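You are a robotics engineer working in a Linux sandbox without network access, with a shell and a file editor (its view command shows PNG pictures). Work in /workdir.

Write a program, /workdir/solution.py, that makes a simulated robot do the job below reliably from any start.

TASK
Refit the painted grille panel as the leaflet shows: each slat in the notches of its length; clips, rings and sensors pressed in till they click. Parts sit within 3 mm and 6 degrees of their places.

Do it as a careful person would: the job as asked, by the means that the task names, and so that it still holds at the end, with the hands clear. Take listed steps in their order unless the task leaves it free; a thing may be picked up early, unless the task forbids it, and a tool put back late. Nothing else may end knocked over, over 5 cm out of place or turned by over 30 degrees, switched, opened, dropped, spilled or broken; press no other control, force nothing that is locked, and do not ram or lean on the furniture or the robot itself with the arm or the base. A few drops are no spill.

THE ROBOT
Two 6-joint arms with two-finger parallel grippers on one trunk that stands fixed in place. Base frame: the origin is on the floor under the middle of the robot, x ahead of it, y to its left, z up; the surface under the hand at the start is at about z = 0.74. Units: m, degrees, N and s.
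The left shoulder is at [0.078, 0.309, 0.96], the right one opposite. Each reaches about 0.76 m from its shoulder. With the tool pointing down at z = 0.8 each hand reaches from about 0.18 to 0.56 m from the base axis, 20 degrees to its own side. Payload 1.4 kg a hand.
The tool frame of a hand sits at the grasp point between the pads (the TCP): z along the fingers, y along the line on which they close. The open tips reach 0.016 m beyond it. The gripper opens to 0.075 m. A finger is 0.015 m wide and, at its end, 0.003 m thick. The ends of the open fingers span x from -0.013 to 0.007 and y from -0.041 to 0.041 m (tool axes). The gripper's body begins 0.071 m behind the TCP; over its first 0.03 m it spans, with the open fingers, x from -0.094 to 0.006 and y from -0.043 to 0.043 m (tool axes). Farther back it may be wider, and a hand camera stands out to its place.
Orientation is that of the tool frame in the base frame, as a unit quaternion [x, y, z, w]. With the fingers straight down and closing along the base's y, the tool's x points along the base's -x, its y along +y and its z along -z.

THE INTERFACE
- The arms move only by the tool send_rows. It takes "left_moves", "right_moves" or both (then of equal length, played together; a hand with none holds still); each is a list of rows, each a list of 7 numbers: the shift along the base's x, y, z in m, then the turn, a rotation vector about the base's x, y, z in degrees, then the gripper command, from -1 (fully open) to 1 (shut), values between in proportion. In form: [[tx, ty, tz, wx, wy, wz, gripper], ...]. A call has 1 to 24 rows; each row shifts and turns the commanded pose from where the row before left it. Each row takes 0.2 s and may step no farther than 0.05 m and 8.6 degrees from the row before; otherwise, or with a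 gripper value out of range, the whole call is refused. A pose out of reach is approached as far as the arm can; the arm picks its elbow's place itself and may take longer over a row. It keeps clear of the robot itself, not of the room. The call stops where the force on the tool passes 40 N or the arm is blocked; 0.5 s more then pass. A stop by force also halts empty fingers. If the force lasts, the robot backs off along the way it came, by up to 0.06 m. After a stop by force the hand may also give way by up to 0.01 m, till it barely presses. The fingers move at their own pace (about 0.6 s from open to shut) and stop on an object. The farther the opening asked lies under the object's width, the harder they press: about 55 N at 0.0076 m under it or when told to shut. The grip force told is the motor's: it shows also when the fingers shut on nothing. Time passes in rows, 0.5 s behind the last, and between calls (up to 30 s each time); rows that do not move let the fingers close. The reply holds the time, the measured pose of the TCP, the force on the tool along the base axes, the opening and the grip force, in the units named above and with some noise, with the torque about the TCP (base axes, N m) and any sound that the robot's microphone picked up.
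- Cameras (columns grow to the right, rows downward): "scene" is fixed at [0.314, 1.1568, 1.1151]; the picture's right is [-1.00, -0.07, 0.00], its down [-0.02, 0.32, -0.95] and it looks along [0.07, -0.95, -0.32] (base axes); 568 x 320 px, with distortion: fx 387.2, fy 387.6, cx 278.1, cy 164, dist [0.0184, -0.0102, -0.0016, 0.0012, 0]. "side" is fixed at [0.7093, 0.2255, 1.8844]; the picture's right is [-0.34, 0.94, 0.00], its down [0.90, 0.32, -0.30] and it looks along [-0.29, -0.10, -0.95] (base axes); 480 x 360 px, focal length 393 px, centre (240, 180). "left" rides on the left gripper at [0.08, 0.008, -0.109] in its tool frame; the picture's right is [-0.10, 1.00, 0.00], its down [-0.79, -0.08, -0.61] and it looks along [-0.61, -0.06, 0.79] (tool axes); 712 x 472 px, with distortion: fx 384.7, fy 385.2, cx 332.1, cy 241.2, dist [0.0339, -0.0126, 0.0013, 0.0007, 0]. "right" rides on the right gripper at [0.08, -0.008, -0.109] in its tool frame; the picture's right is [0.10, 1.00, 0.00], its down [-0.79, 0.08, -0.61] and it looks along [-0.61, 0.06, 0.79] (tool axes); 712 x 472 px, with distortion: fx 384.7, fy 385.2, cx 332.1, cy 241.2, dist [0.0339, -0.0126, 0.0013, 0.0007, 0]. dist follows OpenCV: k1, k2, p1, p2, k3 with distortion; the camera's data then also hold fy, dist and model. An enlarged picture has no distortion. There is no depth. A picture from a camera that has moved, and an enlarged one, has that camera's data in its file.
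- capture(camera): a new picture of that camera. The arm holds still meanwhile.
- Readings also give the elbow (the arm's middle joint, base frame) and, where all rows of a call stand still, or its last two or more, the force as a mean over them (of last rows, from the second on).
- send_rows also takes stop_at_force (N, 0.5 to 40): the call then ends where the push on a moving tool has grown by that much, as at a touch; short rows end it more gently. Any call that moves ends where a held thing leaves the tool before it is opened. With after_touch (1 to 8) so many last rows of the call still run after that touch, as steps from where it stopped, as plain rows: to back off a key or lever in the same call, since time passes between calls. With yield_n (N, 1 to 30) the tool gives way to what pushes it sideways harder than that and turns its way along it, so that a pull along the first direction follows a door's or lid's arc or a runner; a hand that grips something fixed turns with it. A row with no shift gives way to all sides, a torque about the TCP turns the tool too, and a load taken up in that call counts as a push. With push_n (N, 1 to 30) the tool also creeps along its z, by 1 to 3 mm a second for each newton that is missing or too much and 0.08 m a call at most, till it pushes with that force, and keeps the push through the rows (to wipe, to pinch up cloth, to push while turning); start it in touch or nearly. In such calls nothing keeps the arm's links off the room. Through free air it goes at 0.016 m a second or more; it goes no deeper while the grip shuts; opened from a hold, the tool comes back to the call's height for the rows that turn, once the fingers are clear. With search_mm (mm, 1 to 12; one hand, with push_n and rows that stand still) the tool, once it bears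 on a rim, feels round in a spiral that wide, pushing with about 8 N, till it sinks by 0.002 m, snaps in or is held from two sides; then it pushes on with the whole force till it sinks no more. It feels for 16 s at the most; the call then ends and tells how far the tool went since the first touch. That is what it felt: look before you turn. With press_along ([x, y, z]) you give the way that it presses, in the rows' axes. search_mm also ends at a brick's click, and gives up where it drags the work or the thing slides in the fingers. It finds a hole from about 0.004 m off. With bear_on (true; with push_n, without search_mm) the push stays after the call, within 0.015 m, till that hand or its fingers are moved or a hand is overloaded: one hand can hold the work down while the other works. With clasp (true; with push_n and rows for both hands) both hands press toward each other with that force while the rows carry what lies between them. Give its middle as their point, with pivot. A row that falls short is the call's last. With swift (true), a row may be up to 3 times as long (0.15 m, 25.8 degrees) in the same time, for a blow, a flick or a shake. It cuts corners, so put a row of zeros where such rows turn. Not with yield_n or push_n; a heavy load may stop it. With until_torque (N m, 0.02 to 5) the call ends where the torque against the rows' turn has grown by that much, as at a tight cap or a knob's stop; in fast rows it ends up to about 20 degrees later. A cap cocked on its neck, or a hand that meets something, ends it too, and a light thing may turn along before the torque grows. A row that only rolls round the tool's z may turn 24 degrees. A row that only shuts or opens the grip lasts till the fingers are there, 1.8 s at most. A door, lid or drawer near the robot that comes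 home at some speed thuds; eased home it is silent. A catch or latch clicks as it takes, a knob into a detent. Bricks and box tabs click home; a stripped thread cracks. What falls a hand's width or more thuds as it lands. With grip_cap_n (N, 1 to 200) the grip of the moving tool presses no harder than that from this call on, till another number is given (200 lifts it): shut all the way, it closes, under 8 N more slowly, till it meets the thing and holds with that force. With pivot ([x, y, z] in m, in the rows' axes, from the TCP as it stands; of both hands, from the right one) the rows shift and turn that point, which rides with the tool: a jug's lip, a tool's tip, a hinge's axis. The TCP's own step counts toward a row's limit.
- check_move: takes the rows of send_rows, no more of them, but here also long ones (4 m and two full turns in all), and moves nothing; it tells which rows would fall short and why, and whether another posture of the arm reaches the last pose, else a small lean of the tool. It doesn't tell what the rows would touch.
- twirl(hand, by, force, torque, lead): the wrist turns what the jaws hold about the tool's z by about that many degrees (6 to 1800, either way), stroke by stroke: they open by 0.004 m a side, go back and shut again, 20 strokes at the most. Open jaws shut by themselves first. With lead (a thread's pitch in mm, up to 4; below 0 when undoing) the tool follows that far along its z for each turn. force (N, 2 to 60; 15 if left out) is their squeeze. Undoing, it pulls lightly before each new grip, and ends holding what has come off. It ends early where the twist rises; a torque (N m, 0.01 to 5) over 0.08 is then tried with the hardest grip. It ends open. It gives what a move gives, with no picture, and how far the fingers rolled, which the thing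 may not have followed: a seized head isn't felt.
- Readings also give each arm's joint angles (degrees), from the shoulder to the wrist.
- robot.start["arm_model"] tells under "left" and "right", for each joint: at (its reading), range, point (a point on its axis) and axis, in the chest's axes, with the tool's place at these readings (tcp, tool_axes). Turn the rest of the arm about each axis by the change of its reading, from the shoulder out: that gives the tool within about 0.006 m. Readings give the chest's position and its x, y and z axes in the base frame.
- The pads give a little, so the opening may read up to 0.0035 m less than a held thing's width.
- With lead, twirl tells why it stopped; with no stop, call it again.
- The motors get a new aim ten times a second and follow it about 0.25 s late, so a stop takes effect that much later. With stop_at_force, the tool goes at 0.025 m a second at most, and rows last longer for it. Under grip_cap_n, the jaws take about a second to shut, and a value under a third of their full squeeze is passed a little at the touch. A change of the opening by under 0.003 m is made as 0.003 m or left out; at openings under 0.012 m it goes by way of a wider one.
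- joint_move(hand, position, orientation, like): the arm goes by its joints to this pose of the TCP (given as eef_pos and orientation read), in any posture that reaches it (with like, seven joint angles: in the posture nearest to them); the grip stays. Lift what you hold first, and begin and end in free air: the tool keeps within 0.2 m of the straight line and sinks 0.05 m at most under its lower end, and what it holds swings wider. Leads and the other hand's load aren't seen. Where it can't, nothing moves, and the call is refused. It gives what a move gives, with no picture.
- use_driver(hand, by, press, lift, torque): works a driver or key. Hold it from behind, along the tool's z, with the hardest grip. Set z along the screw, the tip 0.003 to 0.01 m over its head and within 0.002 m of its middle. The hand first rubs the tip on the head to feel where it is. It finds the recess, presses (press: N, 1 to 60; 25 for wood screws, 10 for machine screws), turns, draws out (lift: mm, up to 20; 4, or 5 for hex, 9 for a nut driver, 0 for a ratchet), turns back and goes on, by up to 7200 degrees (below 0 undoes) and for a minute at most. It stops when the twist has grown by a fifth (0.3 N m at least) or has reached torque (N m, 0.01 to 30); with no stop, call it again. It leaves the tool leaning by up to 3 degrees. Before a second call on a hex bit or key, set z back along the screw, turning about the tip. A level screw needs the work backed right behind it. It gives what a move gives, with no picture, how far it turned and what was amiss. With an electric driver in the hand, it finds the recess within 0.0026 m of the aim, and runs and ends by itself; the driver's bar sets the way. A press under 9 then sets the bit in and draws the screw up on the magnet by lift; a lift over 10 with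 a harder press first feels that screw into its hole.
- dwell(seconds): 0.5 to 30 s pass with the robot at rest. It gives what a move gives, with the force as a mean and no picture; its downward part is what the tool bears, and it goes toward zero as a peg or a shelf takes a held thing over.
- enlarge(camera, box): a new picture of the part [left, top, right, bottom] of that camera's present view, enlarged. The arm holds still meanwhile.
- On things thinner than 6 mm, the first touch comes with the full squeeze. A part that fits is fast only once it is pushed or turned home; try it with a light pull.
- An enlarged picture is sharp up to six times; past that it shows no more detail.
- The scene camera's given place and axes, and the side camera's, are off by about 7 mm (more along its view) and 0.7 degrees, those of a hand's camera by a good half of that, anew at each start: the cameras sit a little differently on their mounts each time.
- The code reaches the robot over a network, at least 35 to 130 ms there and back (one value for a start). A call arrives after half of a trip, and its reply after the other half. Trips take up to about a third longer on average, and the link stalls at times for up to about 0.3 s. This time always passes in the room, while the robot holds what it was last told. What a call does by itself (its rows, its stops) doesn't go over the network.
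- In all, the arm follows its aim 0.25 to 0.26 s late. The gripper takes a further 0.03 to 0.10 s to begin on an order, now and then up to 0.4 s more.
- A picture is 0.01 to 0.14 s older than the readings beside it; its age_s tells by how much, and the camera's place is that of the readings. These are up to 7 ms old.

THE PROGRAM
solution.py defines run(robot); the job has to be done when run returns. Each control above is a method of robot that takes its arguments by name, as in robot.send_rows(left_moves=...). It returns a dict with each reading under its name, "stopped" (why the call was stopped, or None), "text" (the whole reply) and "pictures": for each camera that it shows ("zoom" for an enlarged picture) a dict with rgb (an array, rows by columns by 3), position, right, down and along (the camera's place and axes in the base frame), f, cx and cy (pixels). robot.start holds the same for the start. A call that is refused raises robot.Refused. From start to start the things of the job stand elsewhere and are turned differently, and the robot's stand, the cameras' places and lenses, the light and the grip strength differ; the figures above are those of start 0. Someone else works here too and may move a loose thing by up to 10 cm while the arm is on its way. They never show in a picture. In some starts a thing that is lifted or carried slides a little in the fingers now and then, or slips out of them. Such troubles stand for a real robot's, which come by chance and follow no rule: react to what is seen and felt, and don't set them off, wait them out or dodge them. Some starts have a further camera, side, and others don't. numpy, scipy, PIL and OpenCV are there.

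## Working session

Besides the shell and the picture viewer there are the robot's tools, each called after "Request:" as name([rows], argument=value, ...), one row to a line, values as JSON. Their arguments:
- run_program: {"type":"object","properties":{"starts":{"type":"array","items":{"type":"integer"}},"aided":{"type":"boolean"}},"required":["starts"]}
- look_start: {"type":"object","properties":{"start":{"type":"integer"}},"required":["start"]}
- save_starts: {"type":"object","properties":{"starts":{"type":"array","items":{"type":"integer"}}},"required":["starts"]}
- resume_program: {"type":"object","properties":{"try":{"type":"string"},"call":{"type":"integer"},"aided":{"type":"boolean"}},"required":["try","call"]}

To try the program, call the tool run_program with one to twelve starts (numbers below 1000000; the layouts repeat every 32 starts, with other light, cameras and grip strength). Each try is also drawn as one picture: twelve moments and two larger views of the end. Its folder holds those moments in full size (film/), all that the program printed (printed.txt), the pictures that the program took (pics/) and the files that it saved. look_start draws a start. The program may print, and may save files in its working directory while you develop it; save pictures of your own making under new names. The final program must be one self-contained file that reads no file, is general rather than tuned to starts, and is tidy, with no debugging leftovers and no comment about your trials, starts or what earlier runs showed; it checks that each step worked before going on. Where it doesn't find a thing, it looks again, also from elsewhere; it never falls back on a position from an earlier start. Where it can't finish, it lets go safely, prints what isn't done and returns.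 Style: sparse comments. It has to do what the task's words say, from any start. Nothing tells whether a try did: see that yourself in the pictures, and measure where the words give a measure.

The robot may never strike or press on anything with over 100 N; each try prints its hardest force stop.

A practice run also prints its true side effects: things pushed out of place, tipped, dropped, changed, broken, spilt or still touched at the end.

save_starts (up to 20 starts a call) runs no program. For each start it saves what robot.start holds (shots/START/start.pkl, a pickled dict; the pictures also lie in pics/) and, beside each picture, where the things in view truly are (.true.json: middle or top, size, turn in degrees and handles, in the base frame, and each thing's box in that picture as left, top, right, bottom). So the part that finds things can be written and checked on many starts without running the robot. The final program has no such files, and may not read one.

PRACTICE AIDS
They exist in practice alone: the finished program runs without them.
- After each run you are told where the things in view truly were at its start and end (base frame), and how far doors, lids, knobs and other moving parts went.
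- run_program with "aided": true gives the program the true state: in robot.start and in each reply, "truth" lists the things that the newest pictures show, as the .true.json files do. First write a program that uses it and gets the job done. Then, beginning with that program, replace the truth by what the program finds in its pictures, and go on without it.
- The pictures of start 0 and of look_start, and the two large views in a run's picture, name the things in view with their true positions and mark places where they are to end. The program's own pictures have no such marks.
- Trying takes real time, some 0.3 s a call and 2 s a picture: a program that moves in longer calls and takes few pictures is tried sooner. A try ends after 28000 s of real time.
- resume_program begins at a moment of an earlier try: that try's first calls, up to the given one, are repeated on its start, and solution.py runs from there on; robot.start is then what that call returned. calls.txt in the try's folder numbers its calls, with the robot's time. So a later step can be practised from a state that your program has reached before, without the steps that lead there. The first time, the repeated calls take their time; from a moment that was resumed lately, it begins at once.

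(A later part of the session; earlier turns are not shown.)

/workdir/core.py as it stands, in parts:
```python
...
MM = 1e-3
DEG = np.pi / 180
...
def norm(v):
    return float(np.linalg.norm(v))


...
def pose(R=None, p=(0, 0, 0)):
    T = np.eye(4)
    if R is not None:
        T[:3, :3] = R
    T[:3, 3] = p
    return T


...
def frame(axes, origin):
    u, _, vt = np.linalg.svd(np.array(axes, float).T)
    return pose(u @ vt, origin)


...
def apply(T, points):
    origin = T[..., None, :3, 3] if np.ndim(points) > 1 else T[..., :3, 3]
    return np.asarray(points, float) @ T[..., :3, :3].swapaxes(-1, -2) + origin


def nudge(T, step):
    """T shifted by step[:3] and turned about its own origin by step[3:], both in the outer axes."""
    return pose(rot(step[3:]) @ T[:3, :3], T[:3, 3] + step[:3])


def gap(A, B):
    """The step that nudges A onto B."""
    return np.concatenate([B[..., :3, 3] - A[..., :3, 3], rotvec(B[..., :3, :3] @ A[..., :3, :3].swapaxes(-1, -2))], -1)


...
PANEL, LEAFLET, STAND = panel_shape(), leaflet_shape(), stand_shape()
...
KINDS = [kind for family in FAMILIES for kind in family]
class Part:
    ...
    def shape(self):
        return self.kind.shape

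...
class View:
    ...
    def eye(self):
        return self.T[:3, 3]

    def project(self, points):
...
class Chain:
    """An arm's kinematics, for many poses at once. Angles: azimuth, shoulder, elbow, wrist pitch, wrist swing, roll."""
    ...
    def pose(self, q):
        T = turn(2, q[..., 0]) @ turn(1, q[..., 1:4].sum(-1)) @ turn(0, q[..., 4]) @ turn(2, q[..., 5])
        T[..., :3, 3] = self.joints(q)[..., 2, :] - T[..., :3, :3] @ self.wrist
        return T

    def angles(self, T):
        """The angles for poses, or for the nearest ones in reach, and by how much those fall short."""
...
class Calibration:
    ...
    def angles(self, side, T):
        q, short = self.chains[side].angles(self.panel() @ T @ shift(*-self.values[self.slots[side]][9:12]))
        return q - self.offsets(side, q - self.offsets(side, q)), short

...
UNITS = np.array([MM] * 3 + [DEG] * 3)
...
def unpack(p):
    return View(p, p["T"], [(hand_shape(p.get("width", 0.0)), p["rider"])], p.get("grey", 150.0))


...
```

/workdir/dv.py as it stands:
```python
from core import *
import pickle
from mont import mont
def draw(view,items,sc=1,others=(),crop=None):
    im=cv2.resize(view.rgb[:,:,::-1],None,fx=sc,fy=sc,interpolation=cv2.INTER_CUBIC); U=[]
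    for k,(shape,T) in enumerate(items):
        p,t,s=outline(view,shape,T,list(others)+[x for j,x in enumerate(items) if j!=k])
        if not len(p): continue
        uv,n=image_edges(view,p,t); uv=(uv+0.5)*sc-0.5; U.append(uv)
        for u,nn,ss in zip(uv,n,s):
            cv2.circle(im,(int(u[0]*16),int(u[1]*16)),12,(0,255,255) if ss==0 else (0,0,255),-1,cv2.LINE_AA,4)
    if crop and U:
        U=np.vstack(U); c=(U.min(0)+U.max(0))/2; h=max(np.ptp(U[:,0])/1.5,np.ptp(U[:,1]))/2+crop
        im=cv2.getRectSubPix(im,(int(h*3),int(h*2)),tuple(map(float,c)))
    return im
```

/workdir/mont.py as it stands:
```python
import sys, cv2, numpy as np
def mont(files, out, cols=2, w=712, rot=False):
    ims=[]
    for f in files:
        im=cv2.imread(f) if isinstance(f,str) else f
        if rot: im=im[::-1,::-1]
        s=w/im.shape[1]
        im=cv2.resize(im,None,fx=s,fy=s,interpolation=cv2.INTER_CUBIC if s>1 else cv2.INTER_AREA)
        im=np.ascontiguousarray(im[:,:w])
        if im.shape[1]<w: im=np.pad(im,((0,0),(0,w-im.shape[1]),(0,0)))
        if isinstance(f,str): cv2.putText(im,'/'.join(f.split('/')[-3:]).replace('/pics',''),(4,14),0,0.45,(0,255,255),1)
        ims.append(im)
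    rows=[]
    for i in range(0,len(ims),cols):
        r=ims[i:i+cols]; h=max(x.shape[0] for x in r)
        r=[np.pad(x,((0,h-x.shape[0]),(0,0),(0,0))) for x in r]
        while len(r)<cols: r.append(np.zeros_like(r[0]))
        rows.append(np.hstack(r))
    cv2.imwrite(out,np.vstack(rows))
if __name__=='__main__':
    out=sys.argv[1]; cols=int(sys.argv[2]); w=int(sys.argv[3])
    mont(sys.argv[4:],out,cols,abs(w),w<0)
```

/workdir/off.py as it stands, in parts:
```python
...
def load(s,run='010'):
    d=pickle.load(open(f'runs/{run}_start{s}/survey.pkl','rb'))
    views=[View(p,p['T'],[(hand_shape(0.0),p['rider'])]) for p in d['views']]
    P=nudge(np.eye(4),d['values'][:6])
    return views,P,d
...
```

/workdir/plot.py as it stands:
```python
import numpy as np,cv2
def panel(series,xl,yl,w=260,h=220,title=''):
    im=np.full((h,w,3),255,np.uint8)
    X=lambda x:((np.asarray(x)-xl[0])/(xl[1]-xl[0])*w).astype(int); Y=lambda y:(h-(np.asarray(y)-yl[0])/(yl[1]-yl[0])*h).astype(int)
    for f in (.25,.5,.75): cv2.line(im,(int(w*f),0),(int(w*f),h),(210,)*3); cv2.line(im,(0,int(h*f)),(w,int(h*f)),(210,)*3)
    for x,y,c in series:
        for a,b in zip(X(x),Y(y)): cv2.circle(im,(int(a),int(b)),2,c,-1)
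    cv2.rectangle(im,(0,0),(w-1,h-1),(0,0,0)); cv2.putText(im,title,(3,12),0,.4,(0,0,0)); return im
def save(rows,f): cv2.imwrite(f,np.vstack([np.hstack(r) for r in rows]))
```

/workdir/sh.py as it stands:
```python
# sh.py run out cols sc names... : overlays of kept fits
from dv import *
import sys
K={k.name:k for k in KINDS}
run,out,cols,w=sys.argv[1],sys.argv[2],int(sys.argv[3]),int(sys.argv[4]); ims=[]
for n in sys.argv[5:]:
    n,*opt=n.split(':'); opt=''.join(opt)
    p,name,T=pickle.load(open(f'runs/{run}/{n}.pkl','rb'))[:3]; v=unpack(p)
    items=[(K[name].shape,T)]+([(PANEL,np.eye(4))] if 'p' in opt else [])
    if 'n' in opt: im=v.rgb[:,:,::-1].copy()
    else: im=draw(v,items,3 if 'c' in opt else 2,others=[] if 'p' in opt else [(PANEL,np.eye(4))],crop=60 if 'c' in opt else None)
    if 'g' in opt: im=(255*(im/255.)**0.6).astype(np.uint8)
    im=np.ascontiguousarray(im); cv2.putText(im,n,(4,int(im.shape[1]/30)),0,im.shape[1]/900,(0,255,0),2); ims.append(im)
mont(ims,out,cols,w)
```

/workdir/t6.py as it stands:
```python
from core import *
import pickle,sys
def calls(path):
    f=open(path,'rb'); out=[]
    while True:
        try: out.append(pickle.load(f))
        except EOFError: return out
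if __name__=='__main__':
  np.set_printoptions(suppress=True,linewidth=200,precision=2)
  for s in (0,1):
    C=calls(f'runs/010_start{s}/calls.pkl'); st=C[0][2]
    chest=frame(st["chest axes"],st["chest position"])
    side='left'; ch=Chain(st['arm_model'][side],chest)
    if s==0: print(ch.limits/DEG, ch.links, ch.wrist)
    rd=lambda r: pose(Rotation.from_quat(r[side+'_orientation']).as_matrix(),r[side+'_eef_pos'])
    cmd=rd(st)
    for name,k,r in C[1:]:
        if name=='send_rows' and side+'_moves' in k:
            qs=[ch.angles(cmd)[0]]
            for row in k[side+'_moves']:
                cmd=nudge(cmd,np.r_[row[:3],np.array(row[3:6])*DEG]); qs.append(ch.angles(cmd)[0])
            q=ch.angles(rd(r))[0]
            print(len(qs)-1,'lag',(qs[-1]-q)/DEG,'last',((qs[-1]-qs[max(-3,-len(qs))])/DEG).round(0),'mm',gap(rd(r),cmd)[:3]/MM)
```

View /workdir/tmp/a.png

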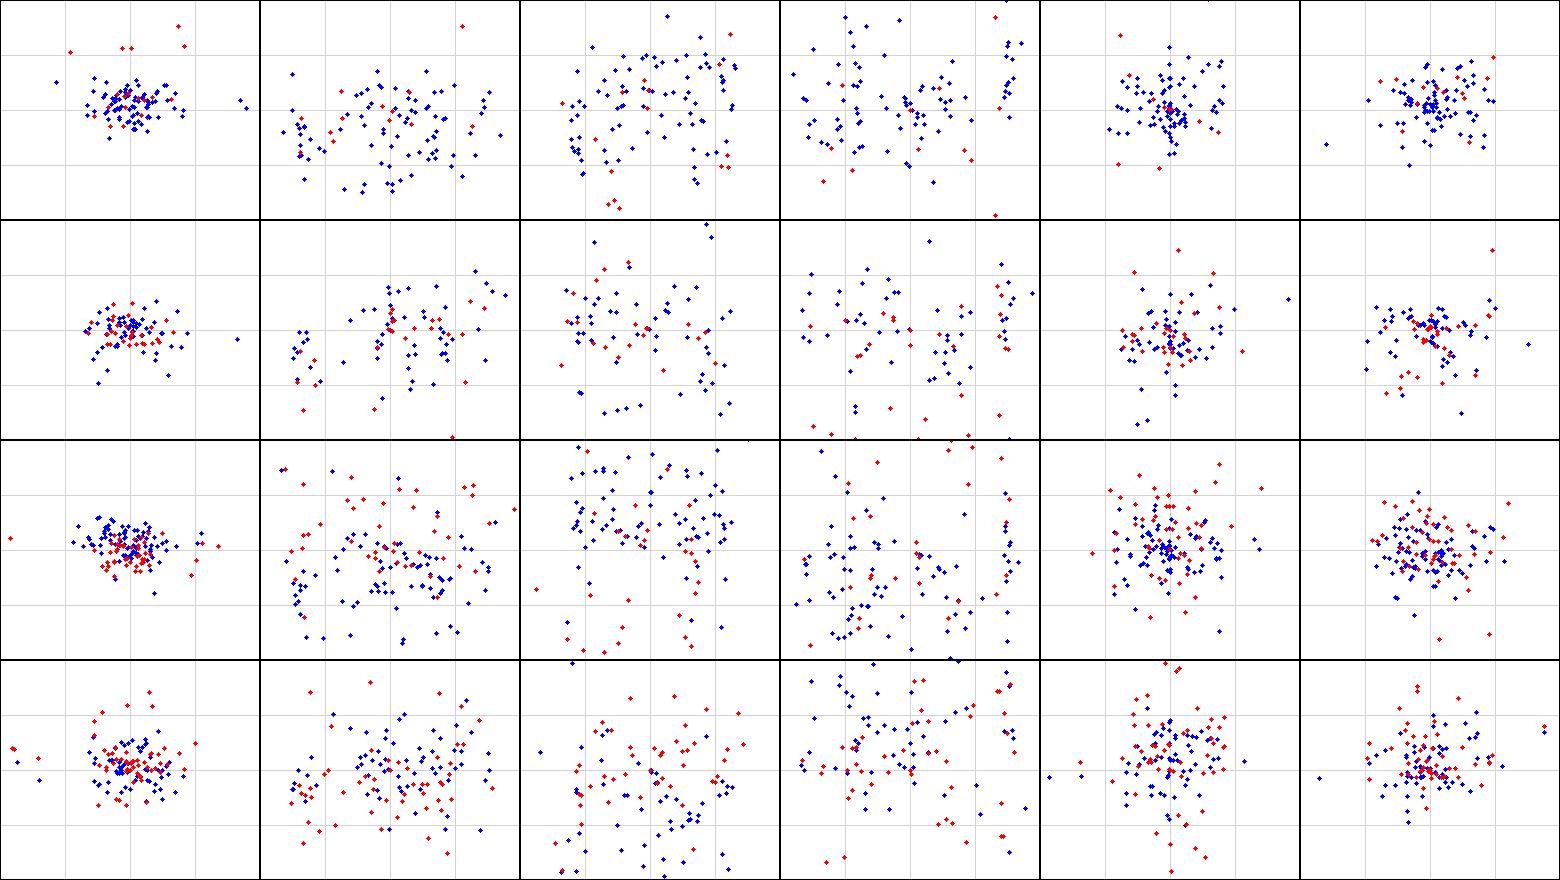

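```bash
cd /workdir && cat > t14.py <<'E'
from t6 import *
import plot
np.set_printoptions(suppress=True,linewidth=200,precision=2)
ax=[[[] for j in range(6)] for s in range(3)]
E=[]
for s in range(4):
    C=calls(f'runs/013_start{s}/calls.pkl'); st=C[0][2]
    chest=frame(st["chest axes"],st["chest position"])
    for side,col in (('left',(255,0,0)),('right',(0,0,255))):
        ch=Chain(st['arm_model'][side],chest)
        rd=lambda r: pose(Rotation.from_quat(r[side+'_orientation']).as_matrix(),r[side+'_eef_pos'])
        prev=rd(st); D=[]; X=[]; pf=0
        for name,k,r in C[1:]:
            if name=='send_rows' and side+'_moves' in k:
                cmd=prev
                for row in k[side+'_moves']: cmd=nudge(cmd,np.r_[row[:3],np.array(row[3:6])*DEG])
                q0,q1,q=ch.angles(np.array([prev,cmd,rd(r)]))[0]
                f=np.abs(r[side+'_contact_force']).max()
                if 'push_n' not in k and not r['stopped'] and len(k[side+'_moves'])<=3 and max(f,pf)<5:
                    D.append(np.r_[q1-q0,q-q0]/DEG); X.append(np.r_[gap(prev,cmd)[:3],gap(cmd,rd(r))[:3]]/MM)
                prev=rd(r); pf=f
        D=np.array(D); X=np.array(X); E.append(X)
        for j in range(6):
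            ax[0][j].append((D[:,j],D[:,6+j],col)); ax[1][j].append((np.arcsinh(D[:,j]*10),D[:,6+j]-D[:,j],col))
        for j in range(3): ax[2][j].append((np.arcsinh(np.linalg.norm(X[:,:3],axis=1)),X[:,3+j],col))
plot.save([[plot.panel(a,(-1,1),(-1,1)) for a in ax[0]],[plot.panel(a,(-6,6),(-1,1)) for a in ax[1]],[plot.panel(a,(0,4),(-4,4)) for a in ax[2]]],'tmp/a.png')
E=np.vstack(E); n=np.linalg.norm(E[:,:3],axis=1)
for a,b in ((0,.01),(.01,1),(1,2),(2,4),(4,8),(8,40)): m=(n>=a)&(n<b); print(a,b,m.sum(),E[m,3:].std(0),E[m,3:].mean(0))
E
python3 t14.py
```

```text
0 0.01 102 [0.56 0.47 0.77] [-0.03  0.12 -0.26]
0.01 1 22 [0.44 0.53 0.62] [-0.03  0.02 -0.02]
1 2 117 [0.55 0.46 0.83] [ 0.03 -0.06 -0.39]
2 4 108 [0.63 0.51 1.04] [ 0.09  0.14 -0.23]
4 8 58 [0.82 0.63 1.05] [-0.15  0.03 -0.61]
8 40 169 [0.88 0.71 2.03] [-0.12 -0.14 -1.04]
```

View /workdir/tmp/a.png

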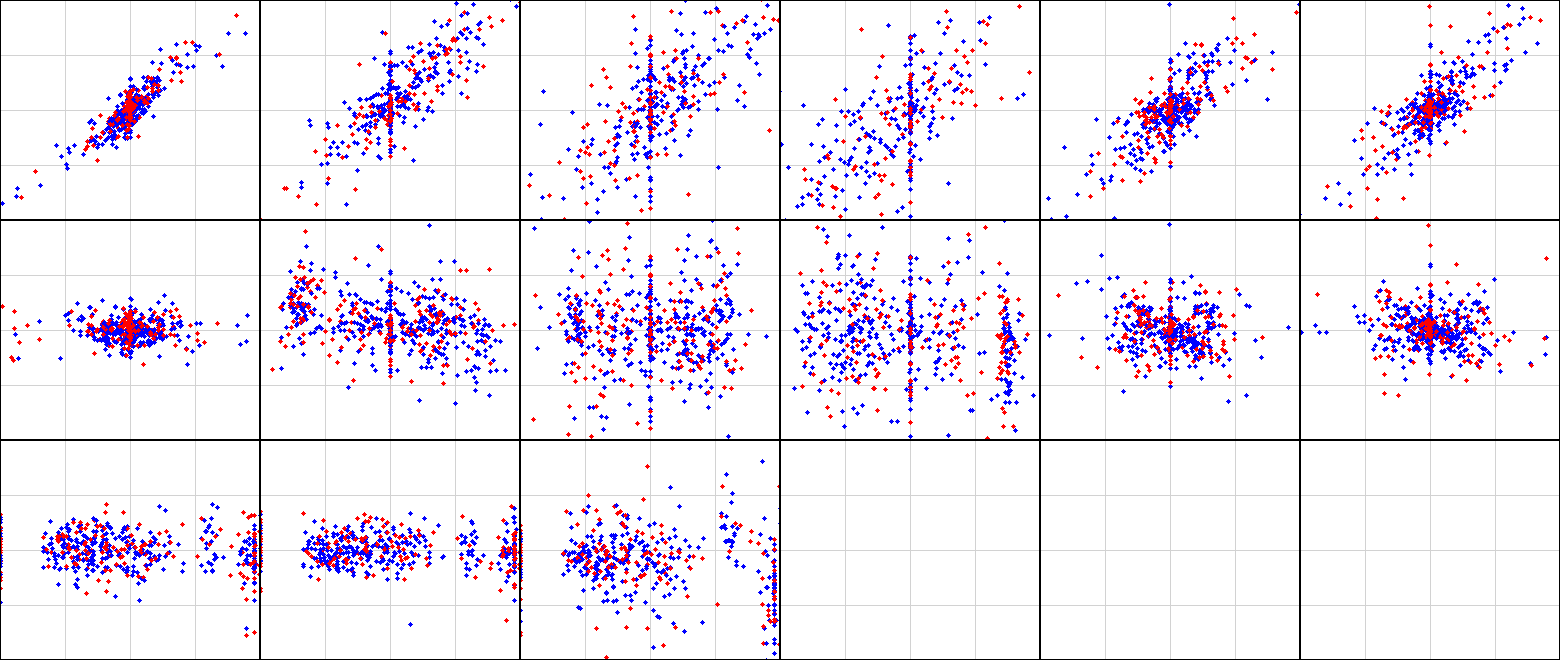

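```bash
cd /workdir && python3 - <<'E'
from t6 import *
np.set_printoptions(suppress=True,linewidth=200,precision=1)
C=calls('runs/013_start3/calls.pkl')
for n in range(283,306):
    name,k,r=C[n]
    if name=='send_rows':
        rows=np.array(k.get('right_moves',[[0]*7]))
        print(n,r['time'],'L',np.array(r['left_eef_pos'])*1000,'R',np.array(r['right_eef_pos'])*1000,'cmd',len(rows),rows[:,:3].sum(0)*1000,np.array(r['right_joint angles']),r['right_contact_force'])
    else: print(n,name,np.array(r['pictures']['right']['position'])*1000,r['pictures']['right'].get('age_s'), [x for x in r if x not in('pictures','truth')])
E
```

```text
283 capture [ 589.4 -266.6  828.6] 0.029 ['stopped', 'text', 'taken']
284 512.7 L [192.1 487.1 976.7] R [ 562.7 -395.8  791.1] cmd 1 [ 0.  -1.3 -1.4] [ -3.3  62.2   0.   55.3  63.5 127.  106.6] [5.6, 0.8, -1.3]
285 513.5 L [192.1 487.1 976.7] R [ 567.  -396.8  792.5] cmd 1 [ 3.1 -0.8  0.5] [ -3.5  63.4   0.   52.5  64.9 126.7 106.4] [-3.5, 0.9, 0.2]
286 514.9 L [192.1 487.1 976.7] R [ 569.1 -398.3  762.2] cmd 4 [  3.1  -0.9 -31.7] [ -3.8  66.8   0.   52.7  61.1 126.3 105.5] [-3.0, 0.6, 0.6]
287 515.6 L [192.2 487.1 976.7] R [ 570.  -397.4  760.2] cmd 1 [ 1.   0.6 -1.4] [ -3.7  67.3   0.   52.2  61.2 126.3 105.5] [-3.0, -0.6, -0.1]
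288 516.6 L [192.2 487.1 976.7] R [ 570.3 -396.4  759.9] cmd 1 [0. 0. 0.] [ -3.6  67.3   0.   52.3  61.1 126.4 105.6] [1.0, -0.5, 1.0]
289 517.8 L [192.2 487.1 976.7] R [ 569.2 -396.5  782.3] cmd 3 [-0.1 -0.  25. ] [ -3.6  65.3   0.   51.   64.6 126.4 105.6] [0.1, 0.3, -1.2]
290 capture [ 592.8 -269.9  823.7] 0.014 ['stopped', 'text', 'taken']
291 523.4 L [192.1 487.1 976.7] R [ 474.5 -138.2  819. ] cmd 24 [-95.7 257.6  36.7] [ 37.5  62.9   0.   60.1  64.2 135.5 -10.5] [2.9, 2.9, -1.4]
292 526.8 L [192.1 487.  976.7] R [413.4   6.9 816.4] cmd 14 [-59.7 146.9  -4.6] [ 60.4  63.3   0.   69.1  57.6 140.8 -75.8] [0.1, -0.7, 1.1]
293 capture [389.5  32.6 947.4] 0.022 ['stopped', 'text', 'taken']
294 528.1 L [192.1 487.1 976.7] R [415.5  10.3 812. ] cmd 1 [ 1.8  2.9 -3.7] [ 60.4  64.7   0.   67.2  58.  140.8 -75.8] [-0.7, -2.9, 0.4]
295 528.8 L [192.1 487.1 976.7] R [415.9   7.  810.4] cmd 1 [ 0.4 -3.1 -0.6] [ 60.2  64.6   0.   68.1  57.6 141.  -76.7] [0.3, 3.0, -1.0]
296 529.6 L [192.1 487.1 976.7] R [416.4   6.8 812.3] cmd 1 [-0.   0.2  1. ] [ 60.1  64.    0.   68.7  57.  141.1 -76.8] [0.2, 3.2, -1.3]
297 530.4 L [192.1 487.1 976.7] R [416.4   8.3 812.8] cmd 1 [-0.5  0.4 -0.9] [ 60.2  64.6   0.   67.3  58.3 141.1 -76. ] [-0.8, -2.5, 0.8]
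298 548.8 L [192.1 487.  976.7] R [413.8  12.7 791.6] cmd 4 [0. 0. 0.] [ 61.4  73.5   0.   58.8  64.3 146.1 -71.7] [-5.3, -6.2, 10.9]
299 549.7 L [192.1 487.  976.7] R [413.3  12.7 790. ] cmd 1 [0. 0. 0.] [ 61.4  73.2   0.   59.1  63.9 145.1 -71.9] [-2.3, -2.1, 12.5]
300 550.9 L [192.1 487.  976.7] R [412.3  18.5 797.1] cmd 3 [ 0.6  0.6 28.2] [ 61.3  70.4   0.   59.9  62.9 141.1 -72.6] [0.8, 2.9, 0.0]
301 554.1 L [192.1 487.  976.7] R [422.    2.2 823.2] cmd 12 [ 10.2 -16.3  27.3] [ 44.6  56.3   0.   57.2  66.3  89.6 -64.7] [0.8, 2.2, 0.5]
302 capture [457.3 -72.5 932.5] 0.024 ['stopped', 'text', 'taken']
303 555.1 L [192.1 487.  976.7] R [422.7   6.7 814.7] cmd 1 [  0.3   3.3 -10.8] [ 44.7  56.8   0.   58.2  64.   89.2 -64.2] [-3.9, -4.3, -0.7]
304 556.0 L [192.1 487.  976.7] R [422.9   3.7 810.3] cmd 1 [-0.  -3.7 -4.3] [ 44.5  57.2   0.   58.5  63.7  89.3 -64. ] [1.0, 1.2, 0.1]
305 557.4 L [192.1 487.  976.7] R [422.    2.7 805.2] cmd 4 [0. 0. 0.] [ 44.6  57.1   0.   59.8  62.6  89.7 -63.9] [-3.5, -0.1, 21.3]
```

```bash
cd /workdir && python3 - <<'E'
from t6 import *
np.set_printoptions(suppress=True,linewidth=200,precision=1)
for s in (3,1):
  C=calls(f'runs/013_start{s}/calls.pkl'); st=C[0][2]
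  for side in ('left','right'):
    rd=lambda r: pose(Rotation.from_quat(r[side+'_orientation']).as_matrix(),r[side+'_eef_pos'])
    cmd=rd(st); since=99; out=[]; t0=0
    for n,(name,k,r) in enumerate(C[1:200],1):
        if name!='send_rows': continue
        if side+'_moves' in k:
            for row in k[side+'_moves']: cmd=nudge(cmd,np.r_[row[:3],np.array(row[3:6])*DEG])
            if 'commanded pose is now' in r['text']: cmd=rd(r)
            since=0; t0=r['time']; first=(n,gap(cmd,rd(r))/UNITS,r[side+'_contact_force'])
        else:
            since+=1
            if since==1: print(s,side,*first)
            if since in (1,2,6): print('      +%.1f'%(r['time']-t0),gap(cmd,rd(r))/UNITS,r[side+'_contact_force'])
E
```

```text
3 left 1 [-0.2  0.4 -0.1  0.  -0.   0.1] [0.1, 0.7, 0.2]
      +1.2 [-0.3  0.4 -0.1  0.  -0.   0.1] [0.4, -0.2, -0.4]
      +3.8 [-0.2  0.2 -0.1  0.  -0.   0.1] [-0.8, 0.4, 0.0]
3 left 31 [-0.3  0.6 -0.7 -0.   0.1  0.2] [1.2, 0.5, 0.9]
      +3.7 [-0.4  0.6 -0.7 -0.   0.1  0.2] [0.5, 0.1, 0.2]
      +9.7 [-0.4  0.6 -0.8 -0.1  0.1  0.2] [-0.9, 0.1, 0.3]
      +22.0 [-0.4  0.6 -0.9 -0.1  0.1  0.2] [0.0, -0.2, -0.5]
3 left 131 [-1.8 -1.  -1.5  0.2  0.1 -0. ] [1.2, 1.0, 0.1]
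      +4.5 [-1.8 -1.1 -1.5  0.2  0.1 -0. ] [-0.7, 1.6, 0.0]
      +6.3 [-1.8 -1.2 -1.5  0.2  0.1 -0. ] [1.2, 1.8, 0.8]
      +21.1 [-1.9 -1.3 -1.5  0.   0.1 -0. ] [0.4, 0.2, 0.6]
3 left 183 [ 0.4  0.7 -5.6  0.1 -0.3  0.4] [1.2, 2.5, 1.0]
      +4.8 [ 0.4  0.7 -5.6  0.  -0.2  0.4] [0.3, 0.3, 0.8]
      +5.9 [ 0.4  0.6 -5.6  0.  -0.2  0.4] [1.2, 0.0, 0.5]
      +9.6 [ 0.4  0.6 -5.6  0.  -0.2  0.4] [0.9, 0.5, 0.2]
3 right 3 [ 0.3 -0.5 -1.1 -0.   0.1 -0.1] [-2.1, 1.3, -1.5]
      +4.5 [-0.1 -0.6 -1.2 -0.   0.1 -0.1] [0.3, -0.4, 0.6]
      +6.3 [-0.1 -0.6 -1.3 -0.   0.1 -0.1] [-0.1, 0.0, 0.6]
      +20.8 [-0.  -0.4 -1.3 -0.   0.1 -0.1] [1.0, -0.4, 0.2]
3 right 56 [ 0.5 -1.6 -1.5  0.  -0.1  0.1] [1.0, -0.7, 1.0]
      +5.2 [ 0.4 -1.6 -1.6 -0.1 -0.1  0.2] [0.8, -0.7, -0.2]
      +6.3 [ 0.4 -1.5 -1.6 -0.1 -0.1  0.2] [1.0, -1.0, 0.2]
      +10.4 [ 0.4 -1.5 -1.6 -0.1 -0.1  0.2] [-1.1, -0.7, 0.4]
3 right 163 [ 0.2  0.4 -2.5 -0.2  0.2  0.4] [0.6, -0.9, 0.2]
      +4.0 [ 0.1  0.4 -2.5 -0.2  0.2  0.4] [0.3, -0.2, 0.8]
      +5.1 [ 0.1  0.5 -2.5 -0.2  0.2  0.4] [0.1, -1.1, 0.3]
      +9.2 [ 0.1  0.5 -2.6 -0.2  0.2  0.4] [0.2, -0.2, -0.3]
1 left 1 [-0.2 -0.2  0.   0.   0.   0. ] [-0.5, 0.0, 0.3]
      +1.2 [-0.2 -0.2  0.   0.   0.   0. ] [0.1, 0.1, 0.0]
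      +3.9 [-0.2 -0.2  0.   0.   0.   0. ] [-0.4, 0.6, 0.0]
1 left 31 [ 0.1  2.   0.1  0.3  0.3 -0.4] [0.9, 1.9, 1.5]
      +4.1 [-0.   1.8  0.2  0.1  0.2 -0. ] [0.2, -1.2, 0.1]
      +10.0 [-0.   1.8  0.2  0.1  0.2 -0. ] [-0.1, -0.4, -0.3]
      +21.7 [ 0.1  1.8  0.3  0.1  0.2 -0. ] [-0.1, -0.1, 0.6]
1 left 118 [-0.5  1.1 -1.7 -0.  -0.  -0.1] [2.0, 1.3, 1.2]
      +5.1 [-0.5  1.  -0.7  0.1  0.  -0.1] [-0.3, 0.0, -1.3]
      +8.8 [-0.4  0.9 -0.6  0.1  0.  -0.1] [-0.5, 0.1, 0.3]
1 left 160 [-1.6  0.   0.6  0.1  0.1  0.2] [1.1, 2.5, 1.3]
      +4.9 [-2.  -0.4  0.5 -0.   0.   0.2] [0.6, 0.6, 0.5]
      +8.7 [-1.9 -0.5  0.8 -0.   0.   0.2] [0.9, 0.9, -0.1]
1 left 180 [ 0.6  1.  -2.   0.   0.   0. ] [0.8, 0.5, 0.6]
      +4.9 [-0.2  1.1 -2.1  0.   0.   0. ] [0.6, 0.8, -0.2]
      +8.6 [-0.3  1.  -2.1  0.   0.   0. ] [0.9, 0.7, 0.0]
1 right 3 [ 1.6  0.7  0.8 -0.2  0.3  0. ] [2.3, -1.5, 0.1]
      +3.5 [ 1.7  0.8  0.7 -0.1  0.3  0. ] [0.8, 0.1, 0.6]
      +5.6 [ 1.6  0.8  0.7 -0.1  0.3  0. ] [-0.7, -0.6, -0.1]
      +20.6 [ 1.6  0.9  0.7 -0.1  0.3  0. ] [0.8, -0.8, 0.4]
1 right 54 [-0.1  0.4  0.5 -0.   0.3  0.2] [0.2, -2.2, 1.3]
      +2.9 [-0.4  0.4  0.3  0.1  0.3  0.2] [0.2, 0.0, 0.0]
      +8.0 [-0.4  0.5  0.3  0.1  0.3  0.2] [0.1, -1.4, 0.4]
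      +12.1 [-0.4  0.5  0.3  0.1  0.3  0.2] [-0.4, -0.8, -0.2]
1 right 123 [-0.4  1.6 -0.7  0.1  0.1  0.2] [0.0, -0.6, 0.7]
      +3.9 [-0.4  1.7 -0.7  0.1  0.1  0.2] [-0.5, 0.0, 0.5]
      +7.7 [-0.4  1.8 -0.8  0.1  0.1  0.2] [0.3, -0.4, -0.4]
      +20.5 [-0.4  1.9 -0.8  0.2  0.2  0.2] [0.3, -0.7, -0.3]
1 right 165 [ 0.8 -0.1  0.8  0.  -0.1  0.2] [0.2, 0.2, 0.7]
      +3.9 [ 0.5  0.3  0.6  0.2 -0.   0.3] [1.2, -1.8, 1.2]
      +7.7 [ 0.5  0.4  0.6  0.2 -0.   0.3] [1.4, -1.1, 0.6]
      +20.7 [ 0.3  0.4  0.6  0.2 -0.   0.3] [0.2, 0.1, 0.9]
1 right 185 [ 0.9  0.2 -0.3 -0.   0.1  0.2] [0.1, -1.3, 0.1]
      +3.9 [ 0.7  0.2 -0.3 -0.   0.1  0.2] [1.7, -0.6, 0.4]
      +7.8 [ 0.7  0.3 -0.4 -0.   0.1  0.2] [0.7, -1.1, 0.7]
      +21.4 [ 0.7  0.4 -0.4 -0.   0.1  0.2] [0.7, -0.3, -0.5]
```

```bash
cd /workdir && python3 - <<'E'
from t6 import *
np.set_printoptions(suppress=True,linewidth=200,precision=2)
X=[];Y=[]
for s in range(4):
    C=calls(f'runs/013_start{s}/calls.pkl'); st=C[0][2]
    for side in ('left','right'):
        rd=lambda r: pose(Rotation.from_quat(r[side+'_orientation']).as_matrix(),r[side+'_eef_pos'])
        prev=rd(st); pf=np.zeros(3); pe=pe2=np.zeros(3); pc=np.zeros(3); ok=0
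        for name,k,r in C[1:]:
            if name=='send_rows' and side+'_moves' in k:
                c=np.array(k[side+'_moves'])[:,:3].sum(0)*1000
                e=(rd(r)[:3,3]-prev[:3,3])*1000-c; f=np.array(r[side+'_contact_force'])
                good='push_n' not in k and not r['stopped'] and np.abs(e).max()<3.5
                if good and ok>=2 and norm(c)<6 and len(k[side+'_moves'])==1: X.append(np.array([pf,pe,pe2,c,np.clip(pc,-1,1)])); Y.append(e)
                ok=ok+1 if good else 0
                prev=rd(r); pf=f; pe2=pe; pe=e; pc=c
X=np.array(X);Y=np.array(Y); print(len(Y),Y.std(0))
for a in range(3):
    for cols in ([0],[1],[0,1],[0,1,2],[0,1,2,3,4]):
        A=X[:,cols,a]; w=np.linalg.lstsq(A,Y[:,a],rcond=None)[0]; print(a,cols,w,(Y[:,a]-A@w).std().round(2))
E
```

```text
387 [0.61 0.5  0.91]
0 [0] [0.01] 0.61
0 [1] [-0.18] 0.59
0 [0, 1] [ 0.   -0.18] 0.59
0 [0, 1, 2] [ 0.01 -0.23 -0.15] 0.58
0 [0, 1, 2, 3, 4] [ 0.01 -0.3  -0.15 -0.09 -0.02] 0.58
1 [0] [0.01] 0.5
1 [1] [-0.12] 0.49
1 [0, 1] [ 0.   -0.12] 0.49
1 [0, 1, 2] [-0.   -0.17 -0.16] 0.48
1 [0, 1, 2, 3, 4] [ 0.   -0.26 -0.16 -0.13  0.01] 0.46
2 [0] [-0.11] 0.91
2 [1] [-0.17] 0.89
2 [0, 1] [-0.07 -0.13] 0.89
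2 [0, 1, 2] [-0.03 -0.2  -0.16] 0.88
2 [0, 1, 2, 3, 4] [-0.03 -0.21 -0.15 -0.02  0.05] 0.88
```

```bash
cd /workdir && grep -h "SITS" runs/013_start*/log.txt | grep -v -E "clip|ring|sensor" | sed -E 's/ +/ /g' | cut -c1-120; python3 sh.py 013_start1 tmp/a.png 3 520 seat157:n seat157 seat100 && python3 sh.py 013_start0 tmp/b.png 3 520 seat90 hold80:c hold62:c
```

```text
[90 172s] SITS longest slat 0.73 63 1.0 0.98 off 3.1 [-0.6 0.2 2.5 0.1 4.1 0.1] True
[112 206s] SITS long slat 0.47 63 1.0 0.99 off 3.9 [ 0.4 -0.1 2.8 -0.5 0.1 -0. ] True
[133 243s] SITS short slat 0.58 61 1.0 0.99 off 3.8 [-0.3 0. 2.7 0.5 2.1 0.1] True
[153 276s] SITS shortest slat 0.55 61 1.0 0.99 off 3.5 [-0.2 0.1 2.9 0.3 0.8 0.1] True
[192 340s] SITS side trim 0.91 143 1.0 0.87 off 1.2 [ 0.3 0.1 -0.1 -2.2 -0. -0. ] True
[212 376s] SITS side trim 0.89 132 1.0 0.88 off 1.8 [-0.1 -1. -0.3 -0.8 -0.8 -0.1] True
[76 142s] SITS short slat 0.6 62 1.0 0.98 off 3.2 [-0.9 0.1 2.6 0. 4.8 0. ] True
[100 181s] SITS long slat 0.61 64 1.0 0.98 off 2.7 [-0.6 0.1 2.4 -0. 2.5 -0. ] True
[157 287s] SITS shortest slat 0.54 60 1.0 0.99 off 7.2 [ 0.3 0.3 4.4 -1.5 -1.1 0.2] True
[244 477s] SITS side trim 0.81 138 1.0 0.88 off 1.7 [ 0.3 -0.5 0. 2.6 0.2 0. ] True
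[264 513s] SITS side trim 0.94 132 1.0 0.88 off 1.5 [ 0.6 0.3 -0.5 -0.2 -0.6 -0.3] True
[74 136s] SITS short slat 0.56 63 1.0 0.99 off 3.1 [-0.3 -0.1 2.6 -0.1 2.9 0. ] True
[97 168s] SITS longest slat 0.71 65 1.0 0.98 off 2.9 [-0.7 -0.2 2.2 -0.1 4.8 -0. ] True
[120 205s] SITS shortest slat 0.5 63 1.0 0.99 off 3.4 [ 0.3 0.1 2.7 -0.3 -2.7 -0.1] True
[145 244s] SITS long slat 0.59 65 1.0 0.99 off 3.1 [-0.4 -0.2 2.6 -0.1 3.6 -0.1] True
[164 276s] SITS side trim 0.98 132 1.0 0.88 off 1.3 [ 0.1 1.1 -0.5 0.1 0.2 -0. ] True
[187 311s] SITS side trim 0.73 118 1.0 0.87 off 1.1 [ 0.8 0.1 0.1 -0. -0. 0.4] True
[400 709s] SITS fog light 0.28 94 1.0 0.92 off 3.9 [-0.9 -1.2 -1. -5.7 2.6 0. ] False
[416 742s] SITS fog light 0.74 96 0.86 0.92 off 1.3 [ 0.8 -0.6 0.5 -0.1 -0.8 0. ] True
[77 144s] SITS short slat 0.53 62 1.0 0.99 off 2.9 [-0.2 -0.1 2.6 0.1 1.3 -0. ] True
[101 178s] SITS long slat 0.56 64 1.0 0.98 off 3.0 [-0.7 0.1 2.3 0.1 3.9 -0. ] True
[130 227s] SITS longest slat 0.7 65 1.0 0.98 off 3.1 [-0.9 0.2 2.4 -0. 5.6 -0.1] True
[161 282s] SITS shortest slat 0.45 82 0.7 0.99 off 4.6 [ 0.1 0.1 -0.9 -2.1 0.5 0.2] True
[182 321s] SITS side trim 0.95 132 1.0 0.87 off 2.1 [ 0.4 0.2 -0.7 -0.1 -1.1 -0.1] True
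[203 358s] SITS side trim 0.96 162 1.0 0.91 off 2.7 [ 0.6 0.1 0.6 -3.1 1.8 -0.2] True
[413 751s] SITS fog light 0.8 98 1.0 0.92 off 0.9 [-0.2 0.4 0.2 -0.1 -0.8 0. ] True
[431 787s] SITS fog light 0.77 91 0.56 0.87 off 0.9 [ 0.4 -0.1 0.6 -0.4 -0.4 -0. ] True
```

View /workdir/tmp/a.png

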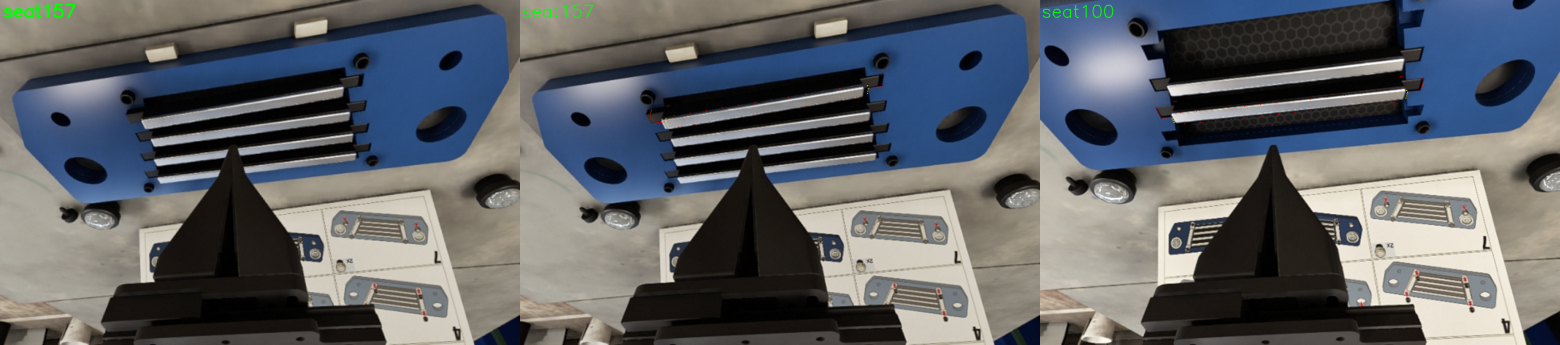

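View /workdir/tmp/b.png

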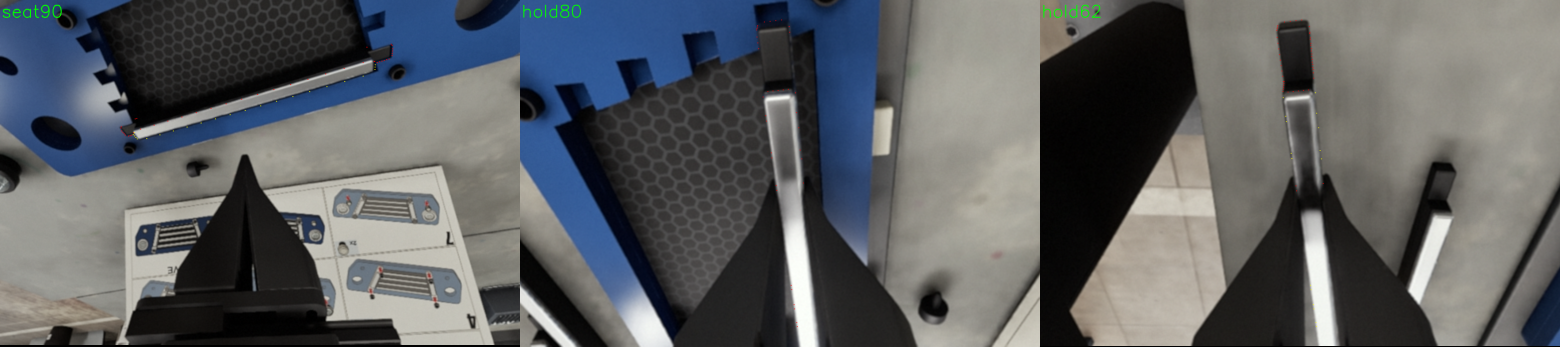

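```bash
cd /workdir && python3 - <<'E'
from dv import *
import glob
from t6 import calls
C=calls('runs/013_start3/calls.pkl')
t=C[-1][2].get('truth') or C[0][2]['truth']
for x in (t['things'] if isinstance(t,dict) else t): print({k:v for k,v in x.items() if k in('name','centre','size','tilt','yaw')})
K={k.name:k for k in KINDS}
ims=[]
for f in ('runs/013_start1/seat100.pkl','runs/013_start2/seat145.pkl','runs/013_start3/seat130.pkl'):
    p,name,T=pickle.load(open(f,'rb')); v=unpack(p); k=K[name]
    im=draw(v,[(k.shape,k.seats[0])],8,others=[(PANEL,np.eye(4))])
    for s in (1,-1):
        c=(v.project(apply(k.seats[0],[s*(k.shape.hull[:,0].max()-.012),0,.014]))+.5)*8
        ims.append((255*(cv2.getRectSubPix(im,(500,400),tuple(map(float,c)))/255)**.6).astype(np.uint8))
mont(ims,'tmp/a.png',3,500)
E
```

```text
{'name': 'shortest slat', 'centre': [0.441, 0.101, 0.771], 'size': [0.2, 0.01, 0.022], 'yaw': -90.0, 'tilt': 0}
{'name': 'short slat', 'centre': [0.467, 0.101, 0.771], 'size': [0.214, 0.01, 0.022], 'yaw': -90.0, 'tilt': 0}
{'name': 'long slat', 'centre': [0.493, 0.102, 0.771], 'size': [0.226, 0.01, 0.022], 'yaw': -90.0, 'tilt': 0}
{'name': 'longest slat', 'centre': [0.519, 0.101, 0.771], 'size': [0.24, 0.01, 0.022], 'yaw': -90.0, 'tilt': 0}
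{'name': 'side trim', 'centre': [0.48, 0.211, 0.778], 'size': [0.022, 0.142, 0.016], 'yaw': 104.0, 'tilt': 0}
{'name': 'fog light', 'centre': [0.501, 0.282, 0.771], 'size': [0.048, 0.048, 0.034], 'yaw': -176.0, 'tilt': 0}
{'name': 'side trim', 'centre': [0.481, -0.009, 0.778], 'size': [0.022, 0.142, 0.016], 'yaw': 76.0, 'tilt': 0}
{'name': 'fog light', 'centre': [0.502, -0.08, 0.771], 'size': [0.048, 0.048, 0.034], 'yaw': -174.0, 'tilt': 0}
{'name': 'fog light ring', 'centre': [0.5, 0.282, 0.777], 'size': [0.058, 0.058, 0.014], 'yaw': -109.0, 'tilt': 0}
{'name': 'fog light ring', 'centre': [0.502, -0.08, 0.777], 'size': [0.058, 0.058, 0.014], 'yaw': 97.0, 'tilt': 0}
{'name': 'parking sensor', 'centre': [0.435, 0.267, 0.767], 'size': [0.022, 0.022, 0.026], 'yaw': 94.0, 'tilt': 0}
{'name': 'parking sensor', 'centre': [0.436, -0.065, 0.767], 'size': [0.022, 0.022, 0.026], 'yaw': 40.0, 'tilt': 0}
{'name': 'push clip', 'centre': [0.096, -0.367, 0.012], 'size': [0.019, 0.019, 0.025], 'yaw': 112.0, 'tilt': 180}
{'name': 'push clip', 'centre': [0.536, 0.226, 0.776], 'size': [0.019, 0.019, 0.025], 'yaw': -130.0, 'tilt': 0}
{'name': 'push clip', 'centre': [0.422, 0.197, 0.776], 'size': [0.019, 0.019, 0.025], 'yaw': 125.0, 'tilt': 0}
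{'name': 'push clip', 'centre': [0.537, -0.023, 0.776], 'size': [0.019, 0.019, 0.025], 'yaw': -180.0, 'tilt': 0}
```

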